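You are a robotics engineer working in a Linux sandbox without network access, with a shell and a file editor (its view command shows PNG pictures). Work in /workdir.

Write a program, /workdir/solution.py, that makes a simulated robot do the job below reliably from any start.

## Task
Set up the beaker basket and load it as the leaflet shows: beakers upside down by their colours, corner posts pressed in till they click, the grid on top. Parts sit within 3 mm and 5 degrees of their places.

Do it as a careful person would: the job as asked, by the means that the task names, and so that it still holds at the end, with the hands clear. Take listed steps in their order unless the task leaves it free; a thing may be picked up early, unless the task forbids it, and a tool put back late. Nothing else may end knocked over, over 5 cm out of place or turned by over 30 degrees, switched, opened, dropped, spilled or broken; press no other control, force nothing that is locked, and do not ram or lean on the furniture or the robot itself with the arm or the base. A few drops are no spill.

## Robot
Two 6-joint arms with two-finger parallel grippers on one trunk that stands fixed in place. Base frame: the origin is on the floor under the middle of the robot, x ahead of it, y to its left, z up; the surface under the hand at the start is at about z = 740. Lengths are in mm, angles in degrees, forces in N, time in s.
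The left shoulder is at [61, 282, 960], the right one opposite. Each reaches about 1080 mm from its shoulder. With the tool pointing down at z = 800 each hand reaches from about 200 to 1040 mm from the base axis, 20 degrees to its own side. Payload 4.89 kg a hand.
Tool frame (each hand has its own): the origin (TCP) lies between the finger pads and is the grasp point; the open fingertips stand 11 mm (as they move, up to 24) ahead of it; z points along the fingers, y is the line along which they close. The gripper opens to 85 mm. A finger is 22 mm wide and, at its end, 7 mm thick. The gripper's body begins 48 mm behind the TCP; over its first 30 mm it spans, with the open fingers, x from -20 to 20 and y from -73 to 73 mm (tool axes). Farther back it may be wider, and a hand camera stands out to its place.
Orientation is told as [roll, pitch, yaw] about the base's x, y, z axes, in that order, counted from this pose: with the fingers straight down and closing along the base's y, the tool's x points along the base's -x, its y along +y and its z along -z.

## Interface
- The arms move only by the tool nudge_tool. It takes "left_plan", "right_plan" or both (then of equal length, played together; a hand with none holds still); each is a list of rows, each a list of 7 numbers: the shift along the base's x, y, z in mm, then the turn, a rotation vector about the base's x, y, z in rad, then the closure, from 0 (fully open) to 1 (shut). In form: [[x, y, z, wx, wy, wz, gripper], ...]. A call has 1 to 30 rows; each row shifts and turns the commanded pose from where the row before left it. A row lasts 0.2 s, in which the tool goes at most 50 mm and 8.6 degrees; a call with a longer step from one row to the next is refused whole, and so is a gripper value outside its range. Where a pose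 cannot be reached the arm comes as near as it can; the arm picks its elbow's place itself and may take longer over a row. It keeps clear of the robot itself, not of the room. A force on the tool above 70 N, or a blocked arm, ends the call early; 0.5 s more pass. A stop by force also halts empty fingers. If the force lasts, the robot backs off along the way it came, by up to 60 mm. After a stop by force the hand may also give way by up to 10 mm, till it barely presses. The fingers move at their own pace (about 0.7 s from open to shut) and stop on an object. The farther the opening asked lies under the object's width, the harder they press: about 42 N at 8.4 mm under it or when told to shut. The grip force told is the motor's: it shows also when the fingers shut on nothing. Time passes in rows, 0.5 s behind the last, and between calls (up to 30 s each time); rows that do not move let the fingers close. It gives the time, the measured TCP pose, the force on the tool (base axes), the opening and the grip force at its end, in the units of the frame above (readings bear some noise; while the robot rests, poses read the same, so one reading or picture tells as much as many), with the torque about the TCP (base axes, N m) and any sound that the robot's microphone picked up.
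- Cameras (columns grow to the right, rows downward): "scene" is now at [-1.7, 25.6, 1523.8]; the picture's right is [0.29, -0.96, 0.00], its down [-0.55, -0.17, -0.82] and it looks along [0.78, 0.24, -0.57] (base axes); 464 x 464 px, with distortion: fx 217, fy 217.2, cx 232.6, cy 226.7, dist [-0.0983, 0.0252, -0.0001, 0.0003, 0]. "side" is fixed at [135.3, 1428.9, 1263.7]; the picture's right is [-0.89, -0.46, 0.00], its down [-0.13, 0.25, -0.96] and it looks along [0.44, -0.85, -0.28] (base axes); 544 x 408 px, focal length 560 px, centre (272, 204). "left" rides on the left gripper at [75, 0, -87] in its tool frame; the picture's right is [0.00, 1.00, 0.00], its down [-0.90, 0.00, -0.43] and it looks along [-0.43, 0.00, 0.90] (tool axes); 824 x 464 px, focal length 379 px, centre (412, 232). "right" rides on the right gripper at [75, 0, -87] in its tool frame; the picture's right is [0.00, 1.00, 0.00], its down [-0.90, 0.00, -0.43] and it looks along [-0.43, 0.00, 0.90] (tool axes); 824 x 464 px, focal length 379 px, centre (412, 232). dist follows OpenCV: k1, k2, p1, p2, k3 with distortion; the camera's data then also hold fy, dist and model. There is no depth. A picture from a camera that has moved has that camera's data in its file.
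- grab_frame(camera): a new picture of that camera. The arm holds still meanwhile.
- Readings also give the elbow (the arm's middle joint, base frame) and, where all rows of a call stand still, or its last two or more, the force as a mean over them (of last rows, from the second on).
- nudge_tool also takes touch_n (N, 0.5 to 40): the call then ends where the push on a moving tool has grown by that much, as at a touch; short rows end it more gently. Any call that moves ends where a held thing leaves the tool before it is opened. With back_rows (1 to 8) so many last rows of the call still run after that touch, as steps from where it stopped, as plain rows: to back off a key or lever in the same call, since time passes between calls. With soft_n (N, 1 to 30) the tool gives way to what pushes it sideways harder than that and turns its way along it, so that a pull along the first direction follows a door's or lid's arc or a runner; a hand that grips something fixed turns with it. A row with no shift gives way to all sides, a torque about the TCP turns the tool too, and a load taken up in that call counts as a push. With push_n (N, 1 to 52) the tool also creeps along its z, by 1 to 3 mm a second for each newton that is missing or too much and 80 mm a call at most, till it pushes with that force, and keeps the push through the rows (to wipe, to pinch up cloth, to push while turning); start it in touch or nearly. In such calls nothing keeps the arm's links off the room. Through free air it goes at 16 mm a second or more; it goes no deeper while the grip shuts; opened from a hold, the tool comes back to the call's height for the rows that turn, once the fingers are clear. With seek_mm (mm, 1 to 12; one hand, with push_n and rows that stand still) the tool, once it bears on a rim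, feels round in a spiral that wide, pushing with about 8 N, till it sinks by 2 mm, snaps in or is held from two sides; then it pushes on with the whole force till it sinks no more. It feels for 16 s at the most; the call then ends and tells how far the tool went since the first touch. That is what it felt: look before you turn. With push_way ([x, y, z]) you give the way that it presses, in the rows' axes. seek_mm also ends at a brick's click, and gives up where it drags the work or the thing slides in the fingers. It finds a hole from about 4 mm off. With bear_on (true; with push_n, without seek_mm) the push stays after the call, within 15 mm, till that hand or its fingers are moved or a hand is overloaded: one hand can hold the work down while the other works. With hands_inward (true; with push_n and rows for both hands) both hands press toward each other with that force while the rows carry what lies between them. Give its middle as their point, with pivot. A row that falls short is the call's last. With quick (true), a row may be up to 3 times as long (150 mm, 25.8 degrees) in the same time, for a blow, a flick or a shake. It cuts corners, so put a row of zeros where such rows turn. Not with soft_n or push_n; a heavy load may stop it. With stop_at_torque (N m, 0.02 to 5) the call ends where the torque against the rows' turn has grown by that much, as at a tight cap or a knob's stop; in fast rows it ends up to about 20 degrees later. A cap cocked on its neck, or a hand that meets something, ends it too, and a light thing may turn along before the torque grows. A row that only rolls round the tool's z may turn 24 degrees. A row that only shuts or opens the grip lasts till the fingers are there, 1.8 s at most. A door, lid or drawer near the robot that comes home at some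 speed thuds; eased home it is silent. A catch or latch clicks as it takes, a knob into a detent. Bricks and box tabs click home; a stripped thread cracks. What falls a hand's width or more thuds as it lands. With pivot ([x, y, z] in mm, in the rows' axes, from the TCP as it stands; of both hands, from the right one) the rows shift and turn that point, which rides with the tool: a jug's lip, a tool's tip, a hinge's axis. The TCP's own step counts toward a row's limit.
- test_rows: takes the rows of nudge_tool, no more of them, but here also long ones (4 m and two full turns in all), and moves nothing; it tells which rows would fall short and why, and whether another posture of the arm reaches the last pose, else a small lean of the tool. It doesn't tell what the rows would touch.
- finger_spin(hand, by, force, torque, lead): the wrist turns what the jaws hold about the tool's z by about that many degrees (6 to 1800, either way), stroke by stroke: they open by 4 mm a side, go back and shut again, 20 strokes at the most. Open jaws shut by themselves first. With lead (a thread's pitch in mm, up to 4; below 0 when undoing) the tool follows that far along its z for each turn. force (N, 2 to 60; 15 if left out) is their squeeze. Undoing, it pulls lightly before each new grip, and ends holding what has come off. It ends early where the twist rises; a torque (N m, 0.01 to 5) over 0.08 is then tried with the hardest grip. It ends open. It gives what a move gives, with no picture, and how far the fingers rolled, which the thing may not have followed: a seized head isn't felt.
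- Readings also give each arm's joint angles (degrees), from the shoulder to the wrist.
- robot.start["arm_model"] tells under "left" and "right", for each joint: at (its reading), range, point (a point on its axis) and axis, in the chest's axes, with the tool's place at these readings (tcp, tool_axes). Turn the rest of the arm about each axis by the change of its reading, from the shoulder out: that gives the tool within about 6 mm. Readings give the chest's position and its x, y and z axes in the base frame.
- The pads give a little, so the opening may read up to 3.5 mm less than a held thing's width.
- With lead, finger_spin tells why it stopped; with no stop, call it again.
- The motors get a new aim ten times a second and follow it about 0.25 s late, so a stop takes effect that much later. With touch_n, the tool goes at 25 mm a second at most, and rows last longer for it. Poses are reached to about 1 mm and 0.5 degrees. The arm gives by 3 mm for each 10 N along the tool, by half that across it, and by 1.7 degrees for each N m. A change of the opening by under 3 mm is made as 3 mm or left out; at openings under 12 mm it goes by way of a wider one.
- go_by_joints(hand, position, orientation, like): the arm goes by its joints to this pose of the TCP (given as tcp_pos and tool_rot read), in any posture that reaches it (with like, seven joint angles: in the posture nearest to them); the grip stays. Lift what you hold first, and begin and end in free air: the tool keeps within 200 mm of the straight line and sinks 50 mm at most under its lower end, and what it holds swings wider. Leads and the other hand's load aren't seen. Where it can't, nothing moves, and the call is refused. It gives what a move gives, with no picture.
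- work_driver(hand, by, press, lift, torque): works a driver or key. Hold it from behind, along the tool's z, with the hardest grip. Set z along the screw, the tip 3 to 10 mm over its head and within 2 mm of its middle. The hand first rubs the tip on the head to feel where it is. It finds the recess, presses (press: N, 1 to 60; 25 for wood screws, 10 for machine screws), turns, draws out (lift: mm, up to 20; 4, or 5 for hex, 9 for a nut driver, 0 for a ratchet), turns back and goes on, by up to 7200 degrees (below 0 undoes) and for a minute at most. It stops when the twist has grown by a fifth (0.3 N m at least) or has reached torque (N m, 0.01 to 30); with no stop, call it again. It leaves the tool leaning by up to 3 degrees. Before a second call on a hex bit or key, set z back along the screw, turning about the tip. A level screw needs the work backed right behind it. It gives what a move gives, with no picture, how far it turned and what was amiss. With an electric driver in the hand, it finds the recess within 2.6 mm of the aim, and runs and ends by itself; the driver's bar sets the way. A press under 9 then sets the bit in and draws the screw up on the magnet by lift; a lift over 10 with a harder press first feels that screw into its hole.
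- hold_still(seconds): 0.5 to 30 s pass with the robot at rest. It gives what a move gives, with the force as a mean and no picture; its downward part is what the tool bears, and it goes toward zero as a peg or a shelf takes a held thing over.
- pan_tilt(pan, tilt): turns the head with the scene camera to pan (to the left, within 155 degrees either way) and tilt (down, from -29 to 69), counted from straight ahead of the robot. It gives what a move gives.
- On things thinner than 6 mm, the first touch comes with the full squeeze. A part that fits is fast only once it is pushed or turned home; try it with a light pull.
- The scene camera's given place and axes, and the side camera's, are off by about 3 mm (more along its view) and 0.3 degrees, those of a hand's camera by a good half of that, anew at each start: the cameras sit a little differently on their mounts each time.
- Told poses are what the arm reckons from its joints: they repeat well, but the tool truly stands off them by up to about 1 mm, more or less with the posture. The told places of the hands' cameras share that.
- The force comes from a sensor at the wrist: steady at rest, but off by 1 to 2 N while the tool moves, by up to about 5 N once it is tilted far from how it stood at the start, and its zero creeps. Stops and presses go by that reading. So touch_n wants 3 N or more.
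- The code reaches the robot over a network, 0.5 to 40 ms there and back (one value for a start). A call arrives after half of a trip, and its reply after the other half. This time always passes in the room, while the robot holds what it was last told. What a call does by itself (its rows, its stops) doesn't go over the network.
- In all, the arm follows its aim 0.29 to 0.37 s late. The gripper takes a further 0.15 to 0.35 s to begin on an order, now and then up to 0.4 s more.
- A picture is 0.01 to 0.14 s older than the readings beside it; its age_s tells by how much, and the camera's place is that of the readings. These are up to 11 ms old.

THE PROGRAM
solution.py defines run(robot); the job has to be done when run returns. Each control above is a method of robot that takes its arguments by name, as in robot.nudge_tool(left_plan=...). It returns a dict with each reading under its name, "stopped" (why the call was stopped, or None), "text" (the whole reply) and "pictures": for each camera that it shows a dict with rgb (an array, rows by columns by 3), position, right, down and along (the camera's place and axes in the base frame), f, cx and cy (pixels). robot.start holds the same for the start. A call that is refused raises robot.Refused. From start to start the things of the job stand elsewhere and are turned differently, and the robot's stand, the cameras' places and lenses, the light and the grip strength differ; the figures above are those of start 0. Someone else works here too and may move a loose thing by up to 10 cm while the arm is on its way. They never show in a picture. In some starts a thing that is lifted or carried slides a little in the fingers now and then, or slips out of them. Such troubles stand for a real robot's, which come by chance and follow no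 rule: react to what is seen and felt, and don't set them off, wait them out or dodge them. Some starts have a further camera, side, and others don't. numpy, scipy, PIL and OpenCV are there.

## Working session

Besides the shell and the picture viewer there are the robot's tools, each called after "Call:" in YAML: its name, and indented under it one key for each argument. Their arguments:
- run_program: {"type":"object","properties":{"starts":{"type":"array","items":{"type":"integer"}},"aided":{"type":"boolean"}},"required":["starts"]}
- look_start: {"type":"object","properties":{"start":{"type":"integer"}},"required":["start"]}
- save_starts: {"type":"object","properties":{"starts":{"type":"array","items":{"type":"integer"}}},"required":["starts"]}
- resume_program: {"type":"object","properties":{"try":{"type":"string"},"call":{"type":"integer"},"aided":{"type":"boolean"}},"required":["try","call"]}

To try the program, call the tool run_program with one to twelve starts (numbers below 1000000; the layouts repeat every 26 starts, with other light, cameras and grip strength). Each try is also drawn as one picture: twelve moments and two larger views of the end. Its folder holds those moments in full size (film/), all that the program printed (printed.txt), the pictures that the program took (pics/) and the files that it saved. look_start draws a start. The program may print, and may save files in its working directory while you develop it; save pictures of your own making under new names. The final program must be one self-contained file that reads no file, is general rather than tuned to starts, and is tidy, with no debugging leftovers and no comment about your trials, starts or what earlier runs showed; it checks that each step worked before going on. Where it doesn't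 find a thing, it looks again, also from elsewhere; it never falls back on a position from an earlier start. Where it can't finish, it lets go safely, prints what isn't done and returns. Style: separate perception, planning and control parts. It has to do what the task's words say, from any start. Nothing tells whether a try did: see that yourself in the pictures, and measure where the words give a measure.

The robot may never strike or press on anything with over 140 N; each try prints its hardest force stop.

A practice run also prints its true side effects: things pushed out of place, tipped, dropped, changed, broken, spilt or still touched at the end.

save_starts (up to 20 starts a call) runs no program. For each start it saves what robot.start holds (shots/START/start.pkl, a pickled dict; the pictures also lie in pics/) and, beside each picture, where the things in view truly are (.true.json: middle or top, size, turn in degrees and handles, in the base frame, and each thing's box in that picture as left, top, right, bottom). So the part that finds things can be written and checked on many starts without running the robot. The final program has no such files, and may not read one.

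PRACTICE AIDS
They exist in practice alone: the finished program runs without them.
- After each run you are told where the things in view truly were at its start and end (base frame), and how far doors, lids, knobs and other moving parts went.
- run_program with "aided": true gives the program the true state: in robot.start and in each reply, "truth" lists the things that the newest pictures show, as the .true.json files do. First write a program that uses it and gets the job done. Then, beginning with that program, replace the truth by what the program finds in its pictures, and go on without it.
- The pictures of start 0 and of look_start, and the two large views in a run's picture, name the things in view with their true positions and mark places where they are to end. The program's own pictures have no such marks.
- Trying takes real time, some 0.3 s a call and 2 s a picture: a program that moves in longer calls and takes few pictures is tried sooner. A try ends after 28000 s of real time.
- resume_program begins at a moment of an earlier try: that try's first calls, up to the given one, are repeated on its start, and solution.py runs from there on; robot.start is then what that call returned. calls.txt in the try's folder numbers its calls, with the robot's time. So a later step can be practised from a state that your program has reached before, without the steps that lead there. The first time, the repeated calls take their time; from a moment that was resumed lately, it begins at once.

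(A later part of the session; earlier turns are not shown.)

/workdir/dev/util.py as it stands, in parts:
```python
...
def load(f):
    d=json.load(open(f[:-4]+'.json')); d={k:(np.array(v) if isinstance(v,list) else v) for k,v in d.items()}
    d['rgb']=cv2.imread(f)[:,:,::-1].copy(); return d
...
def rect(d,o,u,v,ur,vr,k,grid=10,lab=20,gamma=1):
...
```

Call:
run_program:
  starts: [28,29,33,34,35,36,37,40,42,47]
  aided: true

```text
start 28: the program ran to its end; ended at 56 s after 42 calls; force stops 0; side effects: none; picture: runs/007_start28/film.png
truly, at the start (base frame, mm): beaker basket middle [835.0, 208.0, 772.0], turned -88.0 degrees; long divider middle [697.0, 524.0, 776.0], turned -93.0 degrees; short divider middle [637.0, 528.0, 776.0], turned -93.0 degrees; short divider middle [631.0, -91.0, 776.0], turned -92.0 degrees; juice beaker middle [883.0, -101.0, 790.0], turned -92.0 degrees; juice beaker middle [759.0, 2.0, 790.0], turned 178.0 degrees; juice beaker middle [787.0, -189.0, 790.0], turned -92.0 degrees; juice beaker middle [960.0, -186.0, 786.0], turned -69.0 degrees; juice beaker middle [791.0, -97.0, 790.0], turned -92.0 degrees; juice beaker middle [904.0, -11.0, 790.0], turned -137.0 degrees; hold-down grid middle [882.0, 594.0, 770.0], turned 8.0 degrees; corner post middle [706.0, 38.0, 757.0], turned 91.0 degrees; corner post middle [710.0, -81.0, 757.0], turned 87.0 degrees; corner post middle [735.0, -150.0, 757.0], turned -61.0 degrees; corner post middle [680.0, -255.0, 750.0], turned 139.0 degrees; beaker basket grid board middle [772.0, 520.0, 752.0], turned -93.0 degrees
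truly, at the end (base frame, mm): beaker basket middle [835.0, 208.0, 772.0], turned -88.0 degrees; long divider middle [697.0, 524.0, 776.0], turned -93.0 degrees; short divider middle [637.0, 528.0, 776.0], turned -93.0 degrees; short divider middle [631.0, -91.0, 776.0], turned -92.0 degrees; juice beaker middle [883.0, -101.0, 790.0], turned -92.0 degrees; juice beaker middle [759.0, 2.0, 790.0], turned 178.0 degrees; juice beaker middle [787.0, -189.0, 790.0], turned -92.0 degrees; juice beaker middle [960.0, -186.0, 786.0], turned -69.0 degrees; juice beaker middle [791.0, -97.0, 790.0], turned -92.0 degrees; juice beaker middle [904.0, -11.0, 790.0], turned -137.0 degrees; hold-down grid middle [882.0, 594.0, 770.0], turned 8.0 degrees; corner post middle [706.0, 38.0, 757.0], turned 91.0 degrees; corner post middle [710.0, -81.0, 757.0], turned 87.0 degrees; corner post middle [735.0, -150.0, 757.0], turned -61.0 degrees; corner post middle [680.0, -255.0, 750.0], turned 139.0 degrees; beaker basket beaker board middle [766.0, -96.0, 752.0], turned -92.0 degrees

start 29: the program ran to its end; ended at 57 s after 42 calls; force stops 0; side effects: none; picture: runs/007_start29/film.png
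truly, at the start (base frame, mm): beaker basket middle [835.0, 208.0, 772.0], turned -90.0 degrees; long divider middle [695.0, 515.0, 776.0], turned -90.0 degrees; short divider middle [635.0, 515.0, 776.0], turned -90.0 degrees; short divider middle [625.0, -106.0, 776.0], turned -92.0 degrees; juice beaker middle [891.0, -143.0, 790.0], turned -165.0 degrees; juice beaker middle [812.0, -23.0, 790.0], turned 178.0 degrees; juice beaker middle [753.0, -210.0, 790.0], turned -180.0 degrees; juice beaker middle [1090.0, -103.0, 782.0], turned -14.0 degrees; juice beaker middle [785.0, -113.0, 790.0], turned -92.0 degrees; juice beaker middle [900.0, -29.0, 790.0], turned 33.0 degrees; hold-down grid middle [836.0, 515.0, 770.0], turned -90.0 degrees; corner post middle [686.0, 89.0, 749.0], turned -81.0 degrees; corner post middle [721.0, -74.0, 757.0], turned -5.0 degrees; corner post middle [732.0, -126.0, 757.0], turned -29.0 degrees; corner post middle [687.0, -214.0, 783.0], turned -92.0 degrees; beaker basket beaker board middle [760.0, -112.0, 752.0], turned -92.0 degrees
truly, at the end (base frame, mm): beaker basket middle [835.0, 208.0, 772.0], turned -90.0 degrees; long divider middle [695.0, 515.0, 776.0], turned -90.0 degrees; short divider middle [635.0, 515.0, 776.0], turned -90.0 degrees; short divider middle [625.0, -106.0, 776.0], turned -92.0 degrees; juice beaker middle [891.0, -143.0, 790.0], turned -165.0 degrees; juice beaker middle [812.0, -23.0, 790.0], turned 178.0 degrees; juice beaker middle [753.0, -210.0, 790.0], turned -180.0 degrees; juice beaker middle [1090.0, -103.0, 782.0], turned -14.0 degrees; juice beaker middle [785.0, -113.0, 790.0], turned -92.0 degrees; juice beaker middle [900.0, -29.0, 790.0], turned 33.0 degrees; hold-down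 grid middle [836.0, 515.0, 770.0], turned -90.0 degrees; corner post middle [686.0, 89.0, 749.0], turned -81.0 degrees; corner post middle [721.0, -74.0, 757.0], turned -5.0 degrees; corner post middle [732.0, -126.0, 757.0], turned -29.0 degrees; corner post middle [687.0, -214.0, 783.0], turned -92.0 degrees; beaker basket beaker board middle [760.0, -112.0, 752.0], turned -92.0 degrees

start 33: the program ran to its end; ended at 57 s after 42 calls; force stops 0; side effects: none; picture: runs/007_start33/film.png
truly, at the start (base frame, mm): beaker basket middle [801.0, 103.0, 772.0], turned -89.0 degrees; long divider middle [698.0, 408.0, 776.0], turned -91.0 degrees; short divider middle [638.0, 408.0, 776.0], turned -91.0 degrees; short divider middle [635.0, -195.0, 776.0], turned -90.0 degrees; juice beaker middle [887.0, -195.0, 790.0], turned -90.0 degrees; juice beaker middle [795.0, -103.0, 790.0], turned -90.0 degrees; juice beaker middle [784.0, -348.0, 788.0], turned 55.0 degrees; juice beaker middle [984.0, -279.0, 782.0], turned 112.0 degrees; juice beaker middle [795.0, -195.0, 790.0], turned -90.0 degrees; juice beaker middle [887.0, -103.0, 790.0], turned -90.0 degrees; hold-down grid middle [839.0, 407.0, 770.0], turned -91.0 degrees; corner post middle [678.0, -62.0, 757.0], turned -17.0 degrees; corner post middle [692.0, -131.0, 757.0], turned -105.0 degrees; corner post middle [733.0, -223.0, 757.0], turned -33.0 degrees; corner post middle [646.0, -356.0, 750.0], turned 47.0 degrees; beaker basket beaker board middle [770.0, -195.0, 752.0], turned -90.0 degrees
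truly, at the end (base frame, mm): beaker basket middle [801.0, 103.0, 772.0], turned -89.0 degrees; long divider middle [698.0, 408.0, 776.0], turned -91.0 degrees; short divider middle [638.0, 408.0, 776.0], turned -91.0 degrees; short divider middle [635.0, -195.0, 776.0], turned -90.0 degrees; juice beaker middle [887.0, -195.0, 790.0], turned -90.0 degrees; juice beaker middle [795.0, -103.0, 790.0], turned -90.0 degrees; juice beaker middle [784.0, -348.0, 788.0], turned 55.0 degrees; juice beaker middle [984.0, -279.0, 782.0], turned 112.0 degrees; juice beaker middle [795.0, -195.0, 790.0], turned -90.0 degrees; juice beaker middle [887.0, -103.0, 790.0], turned -90.0 degrees; hold-down grid middle [839.0, 407.0, 770.0], turned -91.0 degrees; corner post middle [678.0, -62.0, 757.0], turned -17.0 degrees; corner post middle [692.0, -131.0, 757.0], turned -105.0 degrees; corner post middle [733.0, -223.0, 757.0], turned -33.0 degrees; corner post middle [646.0, -356.0, 750.0], turned 47.0 degrees; beaker basket beaker board middle [770.0, -195.0, 752.0], turned -90.0 degrees

start 34: the program ran to its end; ended at 57 s after 42 calls; force stops 0; side effects: none; picture: runs/007_start34/film.png
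truly, at the start (base frame, mm): beaker basket middle [838.0, 207.0, 772.0], turned -90.0 degrees; long divider middle [744.0, 520.0, 776.0], turned -95.0 degrees; short divider middle [684.0, 525.0, 776.0], turned -95.0 degrees; short divider middle [685.0, -95.0, 776.0], turned -90.0 degrees; juice beaker middle [942.0, -116.0, 790.0], turned 95.0 degrees; juice beaker middle [808.0, -9.0, 790.0], turned 6.0 degrees; juice beaker middle [853.0, -232.0, 790.0], turned -164.0 degrees; juice beaker middle [1002.0, -215.0, 787.0], turned -153.0 degrees; juice beaker middle [845.0, -95.0, 790.0], turned -90.0 degrees; juice beaker middle [955.0, 13.0, 790.0], turned 15.0 degrees; hold-down grid middle [885.0, 508.0, 770.0], turned -95.0 degrees; corner post middle [738.0, -5.0, 757.0], turned 26.0 degrees; corner post middle [726.0, -47.0, 757.0], turned 16.0 degrees; corner post middle [715.0, -100.0, 757.0], turned 21.0 degrees; corner post middle [706.0, -270.0, 749.0], turned 92.0 degrees; beaker basket beaker board middle [820.0, -95.0, 752.0], turned -90.0 degrees
truly, at the end (base frame, mm): beaker basket middle [838.0, 207.0, 772.0], turned -90.0 degrees; long divider middle [744.0, 520.0, 776.0], turned -95.0 degrees; short divider middle [684.0, 525.0, 776.0], turned -95.0 degrees; short divider middle [685.0, -95.0, 776.0], turned -90.0 degrees; juice beaker middle [942.0, -116.0, 790.0], turned 95.0 degrees; juice beaker middle [808.0, -9.0, 790.0], turned 6.0 degrees; juice beaker middle [853.0, -232.0, 790.0], turned -164.0 degrees; juice beaker middle [1002.0, -215.0, 787.0], turned -153.0 degrees; juice beaker middle [845.0, -95.0, 790.0], turned -90.0 degrees; juice beaker middle [955.0, 13.0, 790.0], turned 15.0 degrees; hold-down grid middle [885.0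, 508.0, 770.0], turned -95.0 degrees; corner post middle [738.0, -5.0, 757.0], turned 26.0 degrees; corner post middle [726.0, -47.0, 757.0], turned 16.0 degrees; corner post middle [715.0, -100.0, 757.0], turned 21.0 degrees; corner post middle [706.0, -270.0, 749.0], turned 92.0 degrees; beaker basket beaker board middle [820.0, -95.0, 752.0], turned -90.0 degrees

start 35: the program ran to its end; ended at 55 s after 42 calls; force stops 0; side effects: none; picture: runs/007_start35/film.png
truly, at the start (base frame, mm): beaker basket middle [771.0, 172.0, 772.0], turned -87.0 degrees; long divider middle [695.0, 478.0, 776.0], turned -85.0 degrees; short divider middle [635.0, 473.0, 776.0], turned -85.0 degrees; short divider middle [636.0, -161.0, 776.0], turned -85.0 degrees; juice beaker middle [887.0, -141.0, 790.0], turned -85.0 degrees; juice beaker middle [778.0, -35.0, 790.0], turned -26.0 degrees; juice beaker middle [775.0, -271.0, 790.0], turned 58.0 degrees; juice beaker middle [894.0, -233.0, 790.0], turned -85.0 degrees; juice beaker middle [795.0, -148.0, 790.0], turned -85.0 degrees; juice beaker middle [872.0, -21.0, 790.0], turned 113.0 degrees; hold-down grid middle [835.0, 491.0, 770.0], turned -85.0 degrees; corner post middle [681.0, 11.0, 749.0], turned -46.0 degrees; corner post middle [667.0, -110.0, 757.0], turned -19.0 degrees; corner post middle [723.0, -148.0, 757.0], turned 63.0 degrees; corner post middle [622.0, -266.0, 757.0], turned 97.0 degrees; beaker basket beaker board middle [770.0, -150.0, 752.0], turned -85.0 degrees
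truly, at the end (base frame, mm): beaker basket middle [771.0, 172.0, 772.0], turned -87.0 degrees; long divider middle [695.0, 478.0, 776.0], turned -85.0 degrees; short divider middle [635.0, 473.0, 776.0], turned -85.0 degrees; short divider middle [636.0, -161.0, 776.0], turned -85.0 degrees; juice beaker middle [887.0, -141.0, 790.0], turned -85.0 degrees; juice beaker middle [778.0, -35.0, 790.0], turned -26.0 degrees; juice beaker middle [775.0, -271.0, 790.0], turned 58.0 degrees; juice beaker middle [894.0, -233.0, 790.0], turned -85.0 degrees; juice beaker middle [795.0, -148.0, 790.0], turned -85.0 degrees; juice beaker middle [872.0, -21.0, 790.0], turned 113.0 degrees; hold-down grid middle [835.0, 491.0, 770.0], turned -85.0 degrees; corner post middle [681.0, 11.0, 749.0], turned -46.0 degrees; corner post middle [667.0, -110.0, 757.0], turned -19.0 degrees; corner post middle [723.0, -148.0, 757.0], turned 63.0 degrees; corner post middle [622.0, -266.0, 757.0], turned 97.0 degrees; beaker basket beaker board middle [770.0, -150.0, 752.0], turned -85.0 degrees

start 36: the program ran to its end; ended at 59 s after 42 calls; force stops 0; side effects: none; picture: runs/007_start36/film.png
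truly, at the start (base frame, mm): beaker basket middle [869.0, 306.0, 772.0], turned -90.0 degrees; long divider middle [741.0, 620.0, 776.0], turned -90.0 degrees; short divider middle [681.0, 620.0, 776.0], turned -90.0 degrees; short divider middle [687.0, 14.0, 776.0], turned -93.0 degrees; juice beaker middle [938.0, 2.0, 790.0], turned -93.0 degrees; juice beaker middle [846.0, 121.0, 790.0], turned -171.0 degrees; juice beaker middle [832.0, -149.0, 788.0], turned 124.0 degrees; juice beaker middle [934.0, -90.0, 790.0], turned -93.0 degrees; juice beaker middle [847.0, 6.0, 790.0], turned -93.0 degrees; juice beaker middle [961.0, 95.0, 790.0], turned 93.0 degrees; hold-down grid middle [883.0, 647.0, 770.0], turned 98.0 degrees; corner post middle [725.0, 133.0, 757.0], turned 94.0 degrees; corner post middle [766.0, 2.0, 757.0], turned -84.0 degrees; corner post middle [756.0, -49.0, 757.0], turned 76.0 degrees; corner post middle [695.0, -150.0, 750.0], turned 40.0 degrees; beaker basket beaker board middle [822.0, 7.0, 752.0], turned -93.0 degrees
truly, at the end (base frame, mm): beaker basket middle [869.0, 306.0, 772.0], turned -90.0 degrees; long divider middle [741.0, 620.0, 776.0], turned -90.0 degrees; short divider middle [681.0, 620.0, 776.0], turned -90.0 degrees; short divider middle [687.0, 14.0, 776.0], turned -93.0 degrees; juice beaker middle [938.0, 2.0, 790.0], turned -93.0 degrees; juice beaker middle [846.0, 121.0, 790.0], turned -171.0 degrees; juice beaker middle [832.0, -149.0, 788.0], turned 124.0 degrees; juice beaker middle [934.0, -90.0, 790.0], turned -93.0 degrees; juice beaker middle [847.0, 6.0, 790.0], turned -93.0 degrees; juice beaker middle [961.0, 95.0, 790.0], turned 93.0 degrees; hold-down grid middle [883.0, 647.0,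 770.0], turned 98.0 degrees; corner post middle [725.0, 133.0, 757.0], turned 94.0 degrees; corner post middle [766.0, 2.0, 757.0], turned -84.0 degrees; corner post middle [756.0, -49.0, 757.0], turned 76.0 degrees; corner post middle [695.0, -150.0, 750.0], turned 40.0 degrees; beaker basket beaker board middle [822.0, 7.0, 752.0], turned -93.0 degrees

start 37: the program ran to its end; ended at 63 s after 42 calls; force stops 0; side effects: none; picture: runs/007_start37/film.png
truly, at the start (base frame, mm): beaker basket middle [747.0, 323.0, 772.0], turned -154.0 degrees; long divider middle [686.0, 651.0, 776.0], turned -95.0 degrees; short divider middle [626.0, 656.0, 776.0], turned -95.0 degrees; short divider middle [635.0, 5.0, 776.0], turned -90.0 degrees; juice beaker middle [887.0, 5.0, 790.0], turned -90.0 degrees; juice beaker middle [777.0, 103.0, 790.0], turned -112.0 degrees; juice beaker middle [779.0, -152.0, 788.0], turned -99.0 degrees; juice beaker middle [903.0, -90.0, 790.0], turned -178.0 degrees; juice beaker middle [795.0, 5.0, 790.0], turned -90.0 degrees; juice beaker middle [887.0, 97.0, 790.0], turned -90.0 degrees; hold-down grid middle [826.0, 639.0, 770.0], turned -95.0 degrees; corner post middle [674.0, 97.0, 757.0], turned -17.0 degrees; corner post middle [671.0, 53.0, 757.0], turned -33.0 degrees; corner post middle [742.0, 23.0, 757.0], turned -62.0 degrees; corner post middle [565.0, -146.0, 749.0], turned -120.0 degrees; beaker basket beaker board middle [770.0, 5.0, 752.0], turned -90.0 degrees
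truly, at the end (base frame, mm): beaker basket middle [747.0, 323.0, 772.0], turned -154.0 degrees; long divider middle [686.0, 651.0, 776.0], turned -95.0 degrees; short divider middle [626.0, 656.0, 776.0], turned -95.0 degrees; short divider middle [635.0, 5.0, 776.0], turned -90.0 degrees; juice beaker middle [887.0, 5.0, 790.0], turned -90.0 degrees; juice beaker middle [777.0, 103.0, 790.0], turned -112.0 degrees; juice beaker middle [779.0, -152.0, 788.0], turned -99.0 degrees; juice beaker middle [903.0, -90.0, 790.0], turned -178.0 degrees; juice beaker middle [795.0, 5.0, 790.0], turned -90.0 degrees; juice beaker middle [887.0, 97.0, 790.0], turned -90.0 degrees; hold-down grid middle [826.0, 639.0, 770.0], turned -95.0 degrees; corner post middle [674.0, 97.0, 757.0], turned -17.0 degrees; corner post middle [671.0, 53.0, 757.0], turned -33.0 degrees; corner post middle [742.0, 23.0, 757.0], turned -62.0 degrees; corner post middle [565.0, -146.0, 749.0], turned -120.0 degrees; beaker basket beaker board middle [770.0, 5.0, 752.0], turned -90.0 degrees

start 40: the program ran to its end; ended at 54 s after 42 calls; force stops 0; side effects: none; picture: runs/007_start40/film.png
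truly, at the start (base frame, mm): beaker basket middle [814.0, 169.0, 772.0], turned 173.0 degrees; long divider middle [742.0, 468.0, 776.0], turned -92.0 degrees; short divider middle [682.0, 470.0, 776.0], turned -92.0 degrees; short divider middle [685.0, -145.0, 776.0], turned -90.0 degrees; juice beaker middle [937.0, -145.0, 790.0], turned -90.0 degrees; juice beaker middle [845.0, -53.0, 790.0], turned -90.0 degrees; juice beaker middle [845.0, -237.0, 790.0], turned -90.0 degrees; juice beaker middle [933.0, -259.0, 790.0], turned 67.0 degrees; juice beaker middle [845.0, -145.0, 790.0], turned -90.0 degrees; juice beaker middle [945.0, -44.0, 790.0], turned 11.0 degrees; hold-down grid middle [915.0, 496.0, 767.0], turned 174.0 degrees; corner post middle [790.0, -67.0, 757.0], turned -9.0 degrees; corner post middle [791.0, -120.0, 757.0], turned 23.0 degrees; corner post middle [781.0, -183.0, 757.0], turned -107.0 degrees; corner post middle [695.0, -335.0, 749.0], turned 96.0 degrees; beaker basket beaker board middle [820.0, -145.0, 752.0], turned -90.0 degrees
truly, at the end (base frame, mm): beaker basket middle [814.0, 169.0, 772.0], turned 173.0 degrees; long divider middle [742.0, 468.0, 776.0], turned -92.0 degrees; short divider middle [682.0, 470.0, 776.0], turned -92.0 degrees; short divider middle [685.0, -145.0, 776.0], turned -90.0 degrees; juice beaker middle [937.0, -145.0, 790.0], turned -90.0 degrees; juice beaker middle [845.0, -53.0, 790.0], turned -90.0 degrees; juice beaker middle [845.0, -237.0, 790.0], turned -90.0 degrees; juice beaker middle [933.0, -259.0, 790.0], turned 67.0 degrees; juice beaker middle [845.0, -145.0, 790.0], turned -90.0 degrees; juice beaker middle [945.0, -44.0, 790.0], turned 11.0 degrees; hold-down grid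 middle [915.0, 496.0, 767.0], turned 174.0 degrees; corner post middle [790.0, -67.0, 757.0], turned -9.0 degrees; corner post middle [791.0, -120.0, 757.0], turned 23.0 degrees; corner post middle [781.0, -183.0, 757.0], turned -107.0 degrees; corner post middle [695.0, -335.0, 749.0], turned 96.0 degrees; beaker basket beaker board middle [820.0, -145.0, 752.0], turned -90.0 degrees

start 42: the program ran to its end; ended at 56 s after 42 calls; force stops 0; side effects: none; picture: runs/007_start42/film.png
truly, at the start (base frame, mm): beaker basket middle [845.0, 260.0, 772.0], turned -90.0 degrees; long divider middle [748.0, 558.0, 776.0], turned -91.0 degrees; short divider middle [688.0, 560.0, 776.0], turned -91.0 degrees; short divider middle [685.0, -45.0, 776.0], turned -90.0 degrees; juice beaker middle [969.0, -47.0, 790.0], turned 86.0 degrees; juice beaker middle [860.0, 75.0, 790.0], turned -89.0 degrees; juice beaker middle [827.0, -166.0, 790.0], turned -153.0 degrees; juice beaker middle [1006.0, -135.0, 787.0], turned -147.0 degrees; juice beaker middle [845.0, -45.0, 790.0], turned -90.0 degrees; juice beaker middle [940.0, 80.0, 790.0], turned 4.0 degrees; hold-down grid middle [889.0, 556.0, 770.0], turned -91.0 degrees; corner post middle [707.0, 111.0, 750.0], turned 106.0 degrees; corner post middle [757.0, 18.0, 757.0], turned 38.0 degrees; corner post middle [777.0, -68.0, 757.0], turned 42.0 degrees; corner post middle [778.0, -270.0, 749.0], turned 120.0 degrees; beaker basket grid board middle [823.0, 557.0, 752.0], turned -91.0 degrees
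truly, at the end (base frame, mm): beaker basket middle [845.0, 260.0, 772.0], turned -90.0 degrees; long divider middle [748.0, 558.0, 776.0], turned -91.0 degrees; short divider middle [688.0, 560.0, 776.0], turned -91.0 degrees; short divider middle [685.0, -45.0, 776.0], turned -90.0 degrees; juice beaker middle [969.0, -47.0, 790.0], turned 86.0 degrees; juice beaker middle [860.0, 75.0, 790.0], turned -89.0 degrees; juice beaker middle [827.0, -166.0, 790.0], turned -153.0 degrees; juice beaker middle [1006.0, -135.0, 787.0], turned -147.0 degrees; juice beaker middle [845.0, -45.0, 790.0], turned -90.0 degrees; juice beaker middle [940.0, 80.0, 790.0], turned 4.0 degrees; hold-down grid middle [889.0, 556.0, 770.0], turned -91.0 degrees; corner post middle [707.0, 111.0, 750.0], turned 106.0 degrees; corner post middle [757.0, 18.0, 757.0], turned 38.0 degrees; corner post middle [777.0, -68.0, 757.0], turned 42.0 degrees; corner post middle [778.0, -270.0, 749.0], turned 120.0 degrees; beaker basket beaker board middle [820.0, -45.0, 752.0], turned -90.0 degrees

start 47: the program ran to its end; ended at 57 s after 42 calls; force stops 0; side effects: none; picture: runs/007_start47/film.png
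truly, at the start (base frame, mm): beaker basket middle [796.0, 219.0, 772.0], turned -85.0 degrees; long divider middle [691.0, 540.0, 776.0], turned -91.0 degrees; short divider middle [631.0, 541.0, 776.0], turned -91.0 degrees; short divider middle [635.0, -95.0, 776.0], turned -90.0 degrees; juice beaker middle [887.0, -95.0, 790.0], turned -90.0 degrees; juice beaker middle [795.0, -3.0, 790.0], turned -90.0 degrees; juice beaker middle [846.0, -216.0, 790.0], turned -1.0 degrees; juice beaker middle [955.0, -179.0, 787.0], turned -25.0 degrees; juice beaker middle [795.0, -95.0, 790.0], turned -90.0 degrees; juice beaker middle [879.0, -22.0, 790.0], turned -87.0 degrees; hold-down grid middle [832.0, 538.0, 770.0], turned -91.0 degrees; corner post middle [683.0, 85.0, 749.0], turned -109.0 degrees; corner post middle [691.0, -93.0, 757.0], turned 57.0 degrees; corner post middle [672.0, -138.0, 757.0], turned 2.0 degrees; corner post middle [702.0, -200.0, 783.0], turned -90.0 degrees; beaker basket beaker board middle [770.0, -95.0, 752.0], turned -90.0 degrees
truly, at the end (base frame, mm): beaker basket middle [796.0, 219.0, 772.0], turned -85.0 degrees; long divider middle [691.0, 540.0, 776.0], turned -91.0 degrees; short divider middle [631.0, 541.0, 776.0], turned -91.0 degrees; short divider middle [635.0, -95.0, 776.0], turned -90.0 degrees; juice beaker middle [887.0, -95.0, 790.0], turned -90.0 degrees; juice beaker middle [795.0, -3.0, 790.0], turned -90.0 degrees; juice beaker middle [846.0, -216.0, 790.0], turned -1.0 degrees; juice beaker middle [955.0, -179.0, 787.0], turned -25.0 degrees; juice beaker middle [795.0, -95.0, 790.0], turned -90.0 degrees; juice beaker middle [879.0, -22.0, 790.0], turned -87.0 degrees; hold-down grid middle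 [832.0, 538.0, 770.0], turned -91.0 degrees; corner post middle [683.0, 85.0, 749.0], turned -109.0 degrees; corner post middle [691.0, -93.0, 757.0], turned 57.0 degrees; corner post middle [672.0, -138.0, 757.0], turned 2.0 degrees; corner post middle [702.0, -200.0, 783.0], turned -90.0 degrees; beaker basket beaker board middle [770.0, -95.0, 752.0], turned -90.0 degrees
```

```bash
cd /workdir; cat runs/007_*/printed.txt; cat >> dev/util.py <<'E'
import pickle,glob
def datasets():
    return sorted(glob.glob('/workdir/runs/00[67]_*/data.pkl'))
def dataset(f):
    data,truth=pickle.load(open(f,'rb'))
    for d in data: d[4]['rgb']=cv2.imdecode(d[4]['rgb'],1)
    return data,truth
E
python3 - <<'E'
import sys,glob; sys.path.insert(0,'dev')
from util import *
ims=[]
for f in datasets():
    data,T=dataset(f)
    t=[t for t in T if 'leaflet' in t['name']]; b=[t for t in T if t['name']=='beaker basket'][0]
    print(f[-18:],[(x['centre'],x['yaw']) for x in t],b['centre'],set(x['name'] for x in T)-{'corner post','juice beaker','long divider','short divider','beaker basket','hold-down grid','beaker basket grid board','beaker basket beaker board','beaker basket leaflet'})
    if not t: continue
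    t=t[0];a=np.radians(t['yaw']);u=np.array([np.cos(a),np.sin(a),0]);w=np.array([-u[1],u[0],0]);l=np.radians(62)
    v=w*np.cos(l)+[0,0,np.sin(l)];o=np.array(t['centre'])-w*96.5;o[2]=741
    d=[d for d in data if d[0]=='leaflet'][0][4]
    if not ims: big=rect(d,o,u,-v,(-220,220),(-305,5),2,10,50)
    ims.append(rect(d,o,u,-v,(90,210),(-110,-20),1,1000,1000))
while len(ims)%2: ims.append(ims[0]*0)
s=np.vstack([np.hstack(ims[i:i+2]) for i in range(0,len(ims),2)])
cv2.imwrite('/tmp/m.png',np.hstack([big,np.pad(s,((0,620-len(s)),(0,0),(0,0)))]))
E
```

```text
06_start0/data.pkl [([1050.0, 361.0, 873.0], -89.0)] [795.0, 260.0, 772.0] set()
06_start1/data.pkl [([1126.0, 410.0, 873.0], -95.0)] [809.0, 300.0, 772.0] set()
7_start28/data.pkl [([1066.0, 156.0, 873.0], -91.0)] [835.0, 208.0, 772.0] set()
7_start29/data.pkl [([1073.0, 261.0, 873.0], -91.0)] [835.0, 208.0, 772.0] set()
7_start33/data.pkl [([1090.0, 193.0, 873.0], -81.0)] [801.0, 103.0, 772.0] set()
7_start34/data.pkl [([1138.0, 169.0, 873.0], -86.0)] [838.0, 207.0, 772.0] set()
7_start35/data.pkl [([1091.0, 259.0, 873.0], -94.0)] [771.0, 172.0, 772.0] set()
7_start36/data.pkl [([1149.0, 264.0, 873.0], -83.0)] [869.0, 306.0, 772.0] set()
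7_start37/data.pkl [([1098.0, 244.0, 873.0], -78.0)] [747.0, 323.0, 772.0] set()
7_start40/data.pkl [([1118.0, 91.0, 873.0], -92.0)] [814.0, 169.0, 772.0] set()
7_start42/data.pkl [([1141.0, 347.0, 873.0], -101.0)] [845.0, 260.0, 772.0] set()
7_start47/data.pkl [([1082.0, 152.0, 873.0], -87.0)] [796.0, 219.0, 772.0] set()
```

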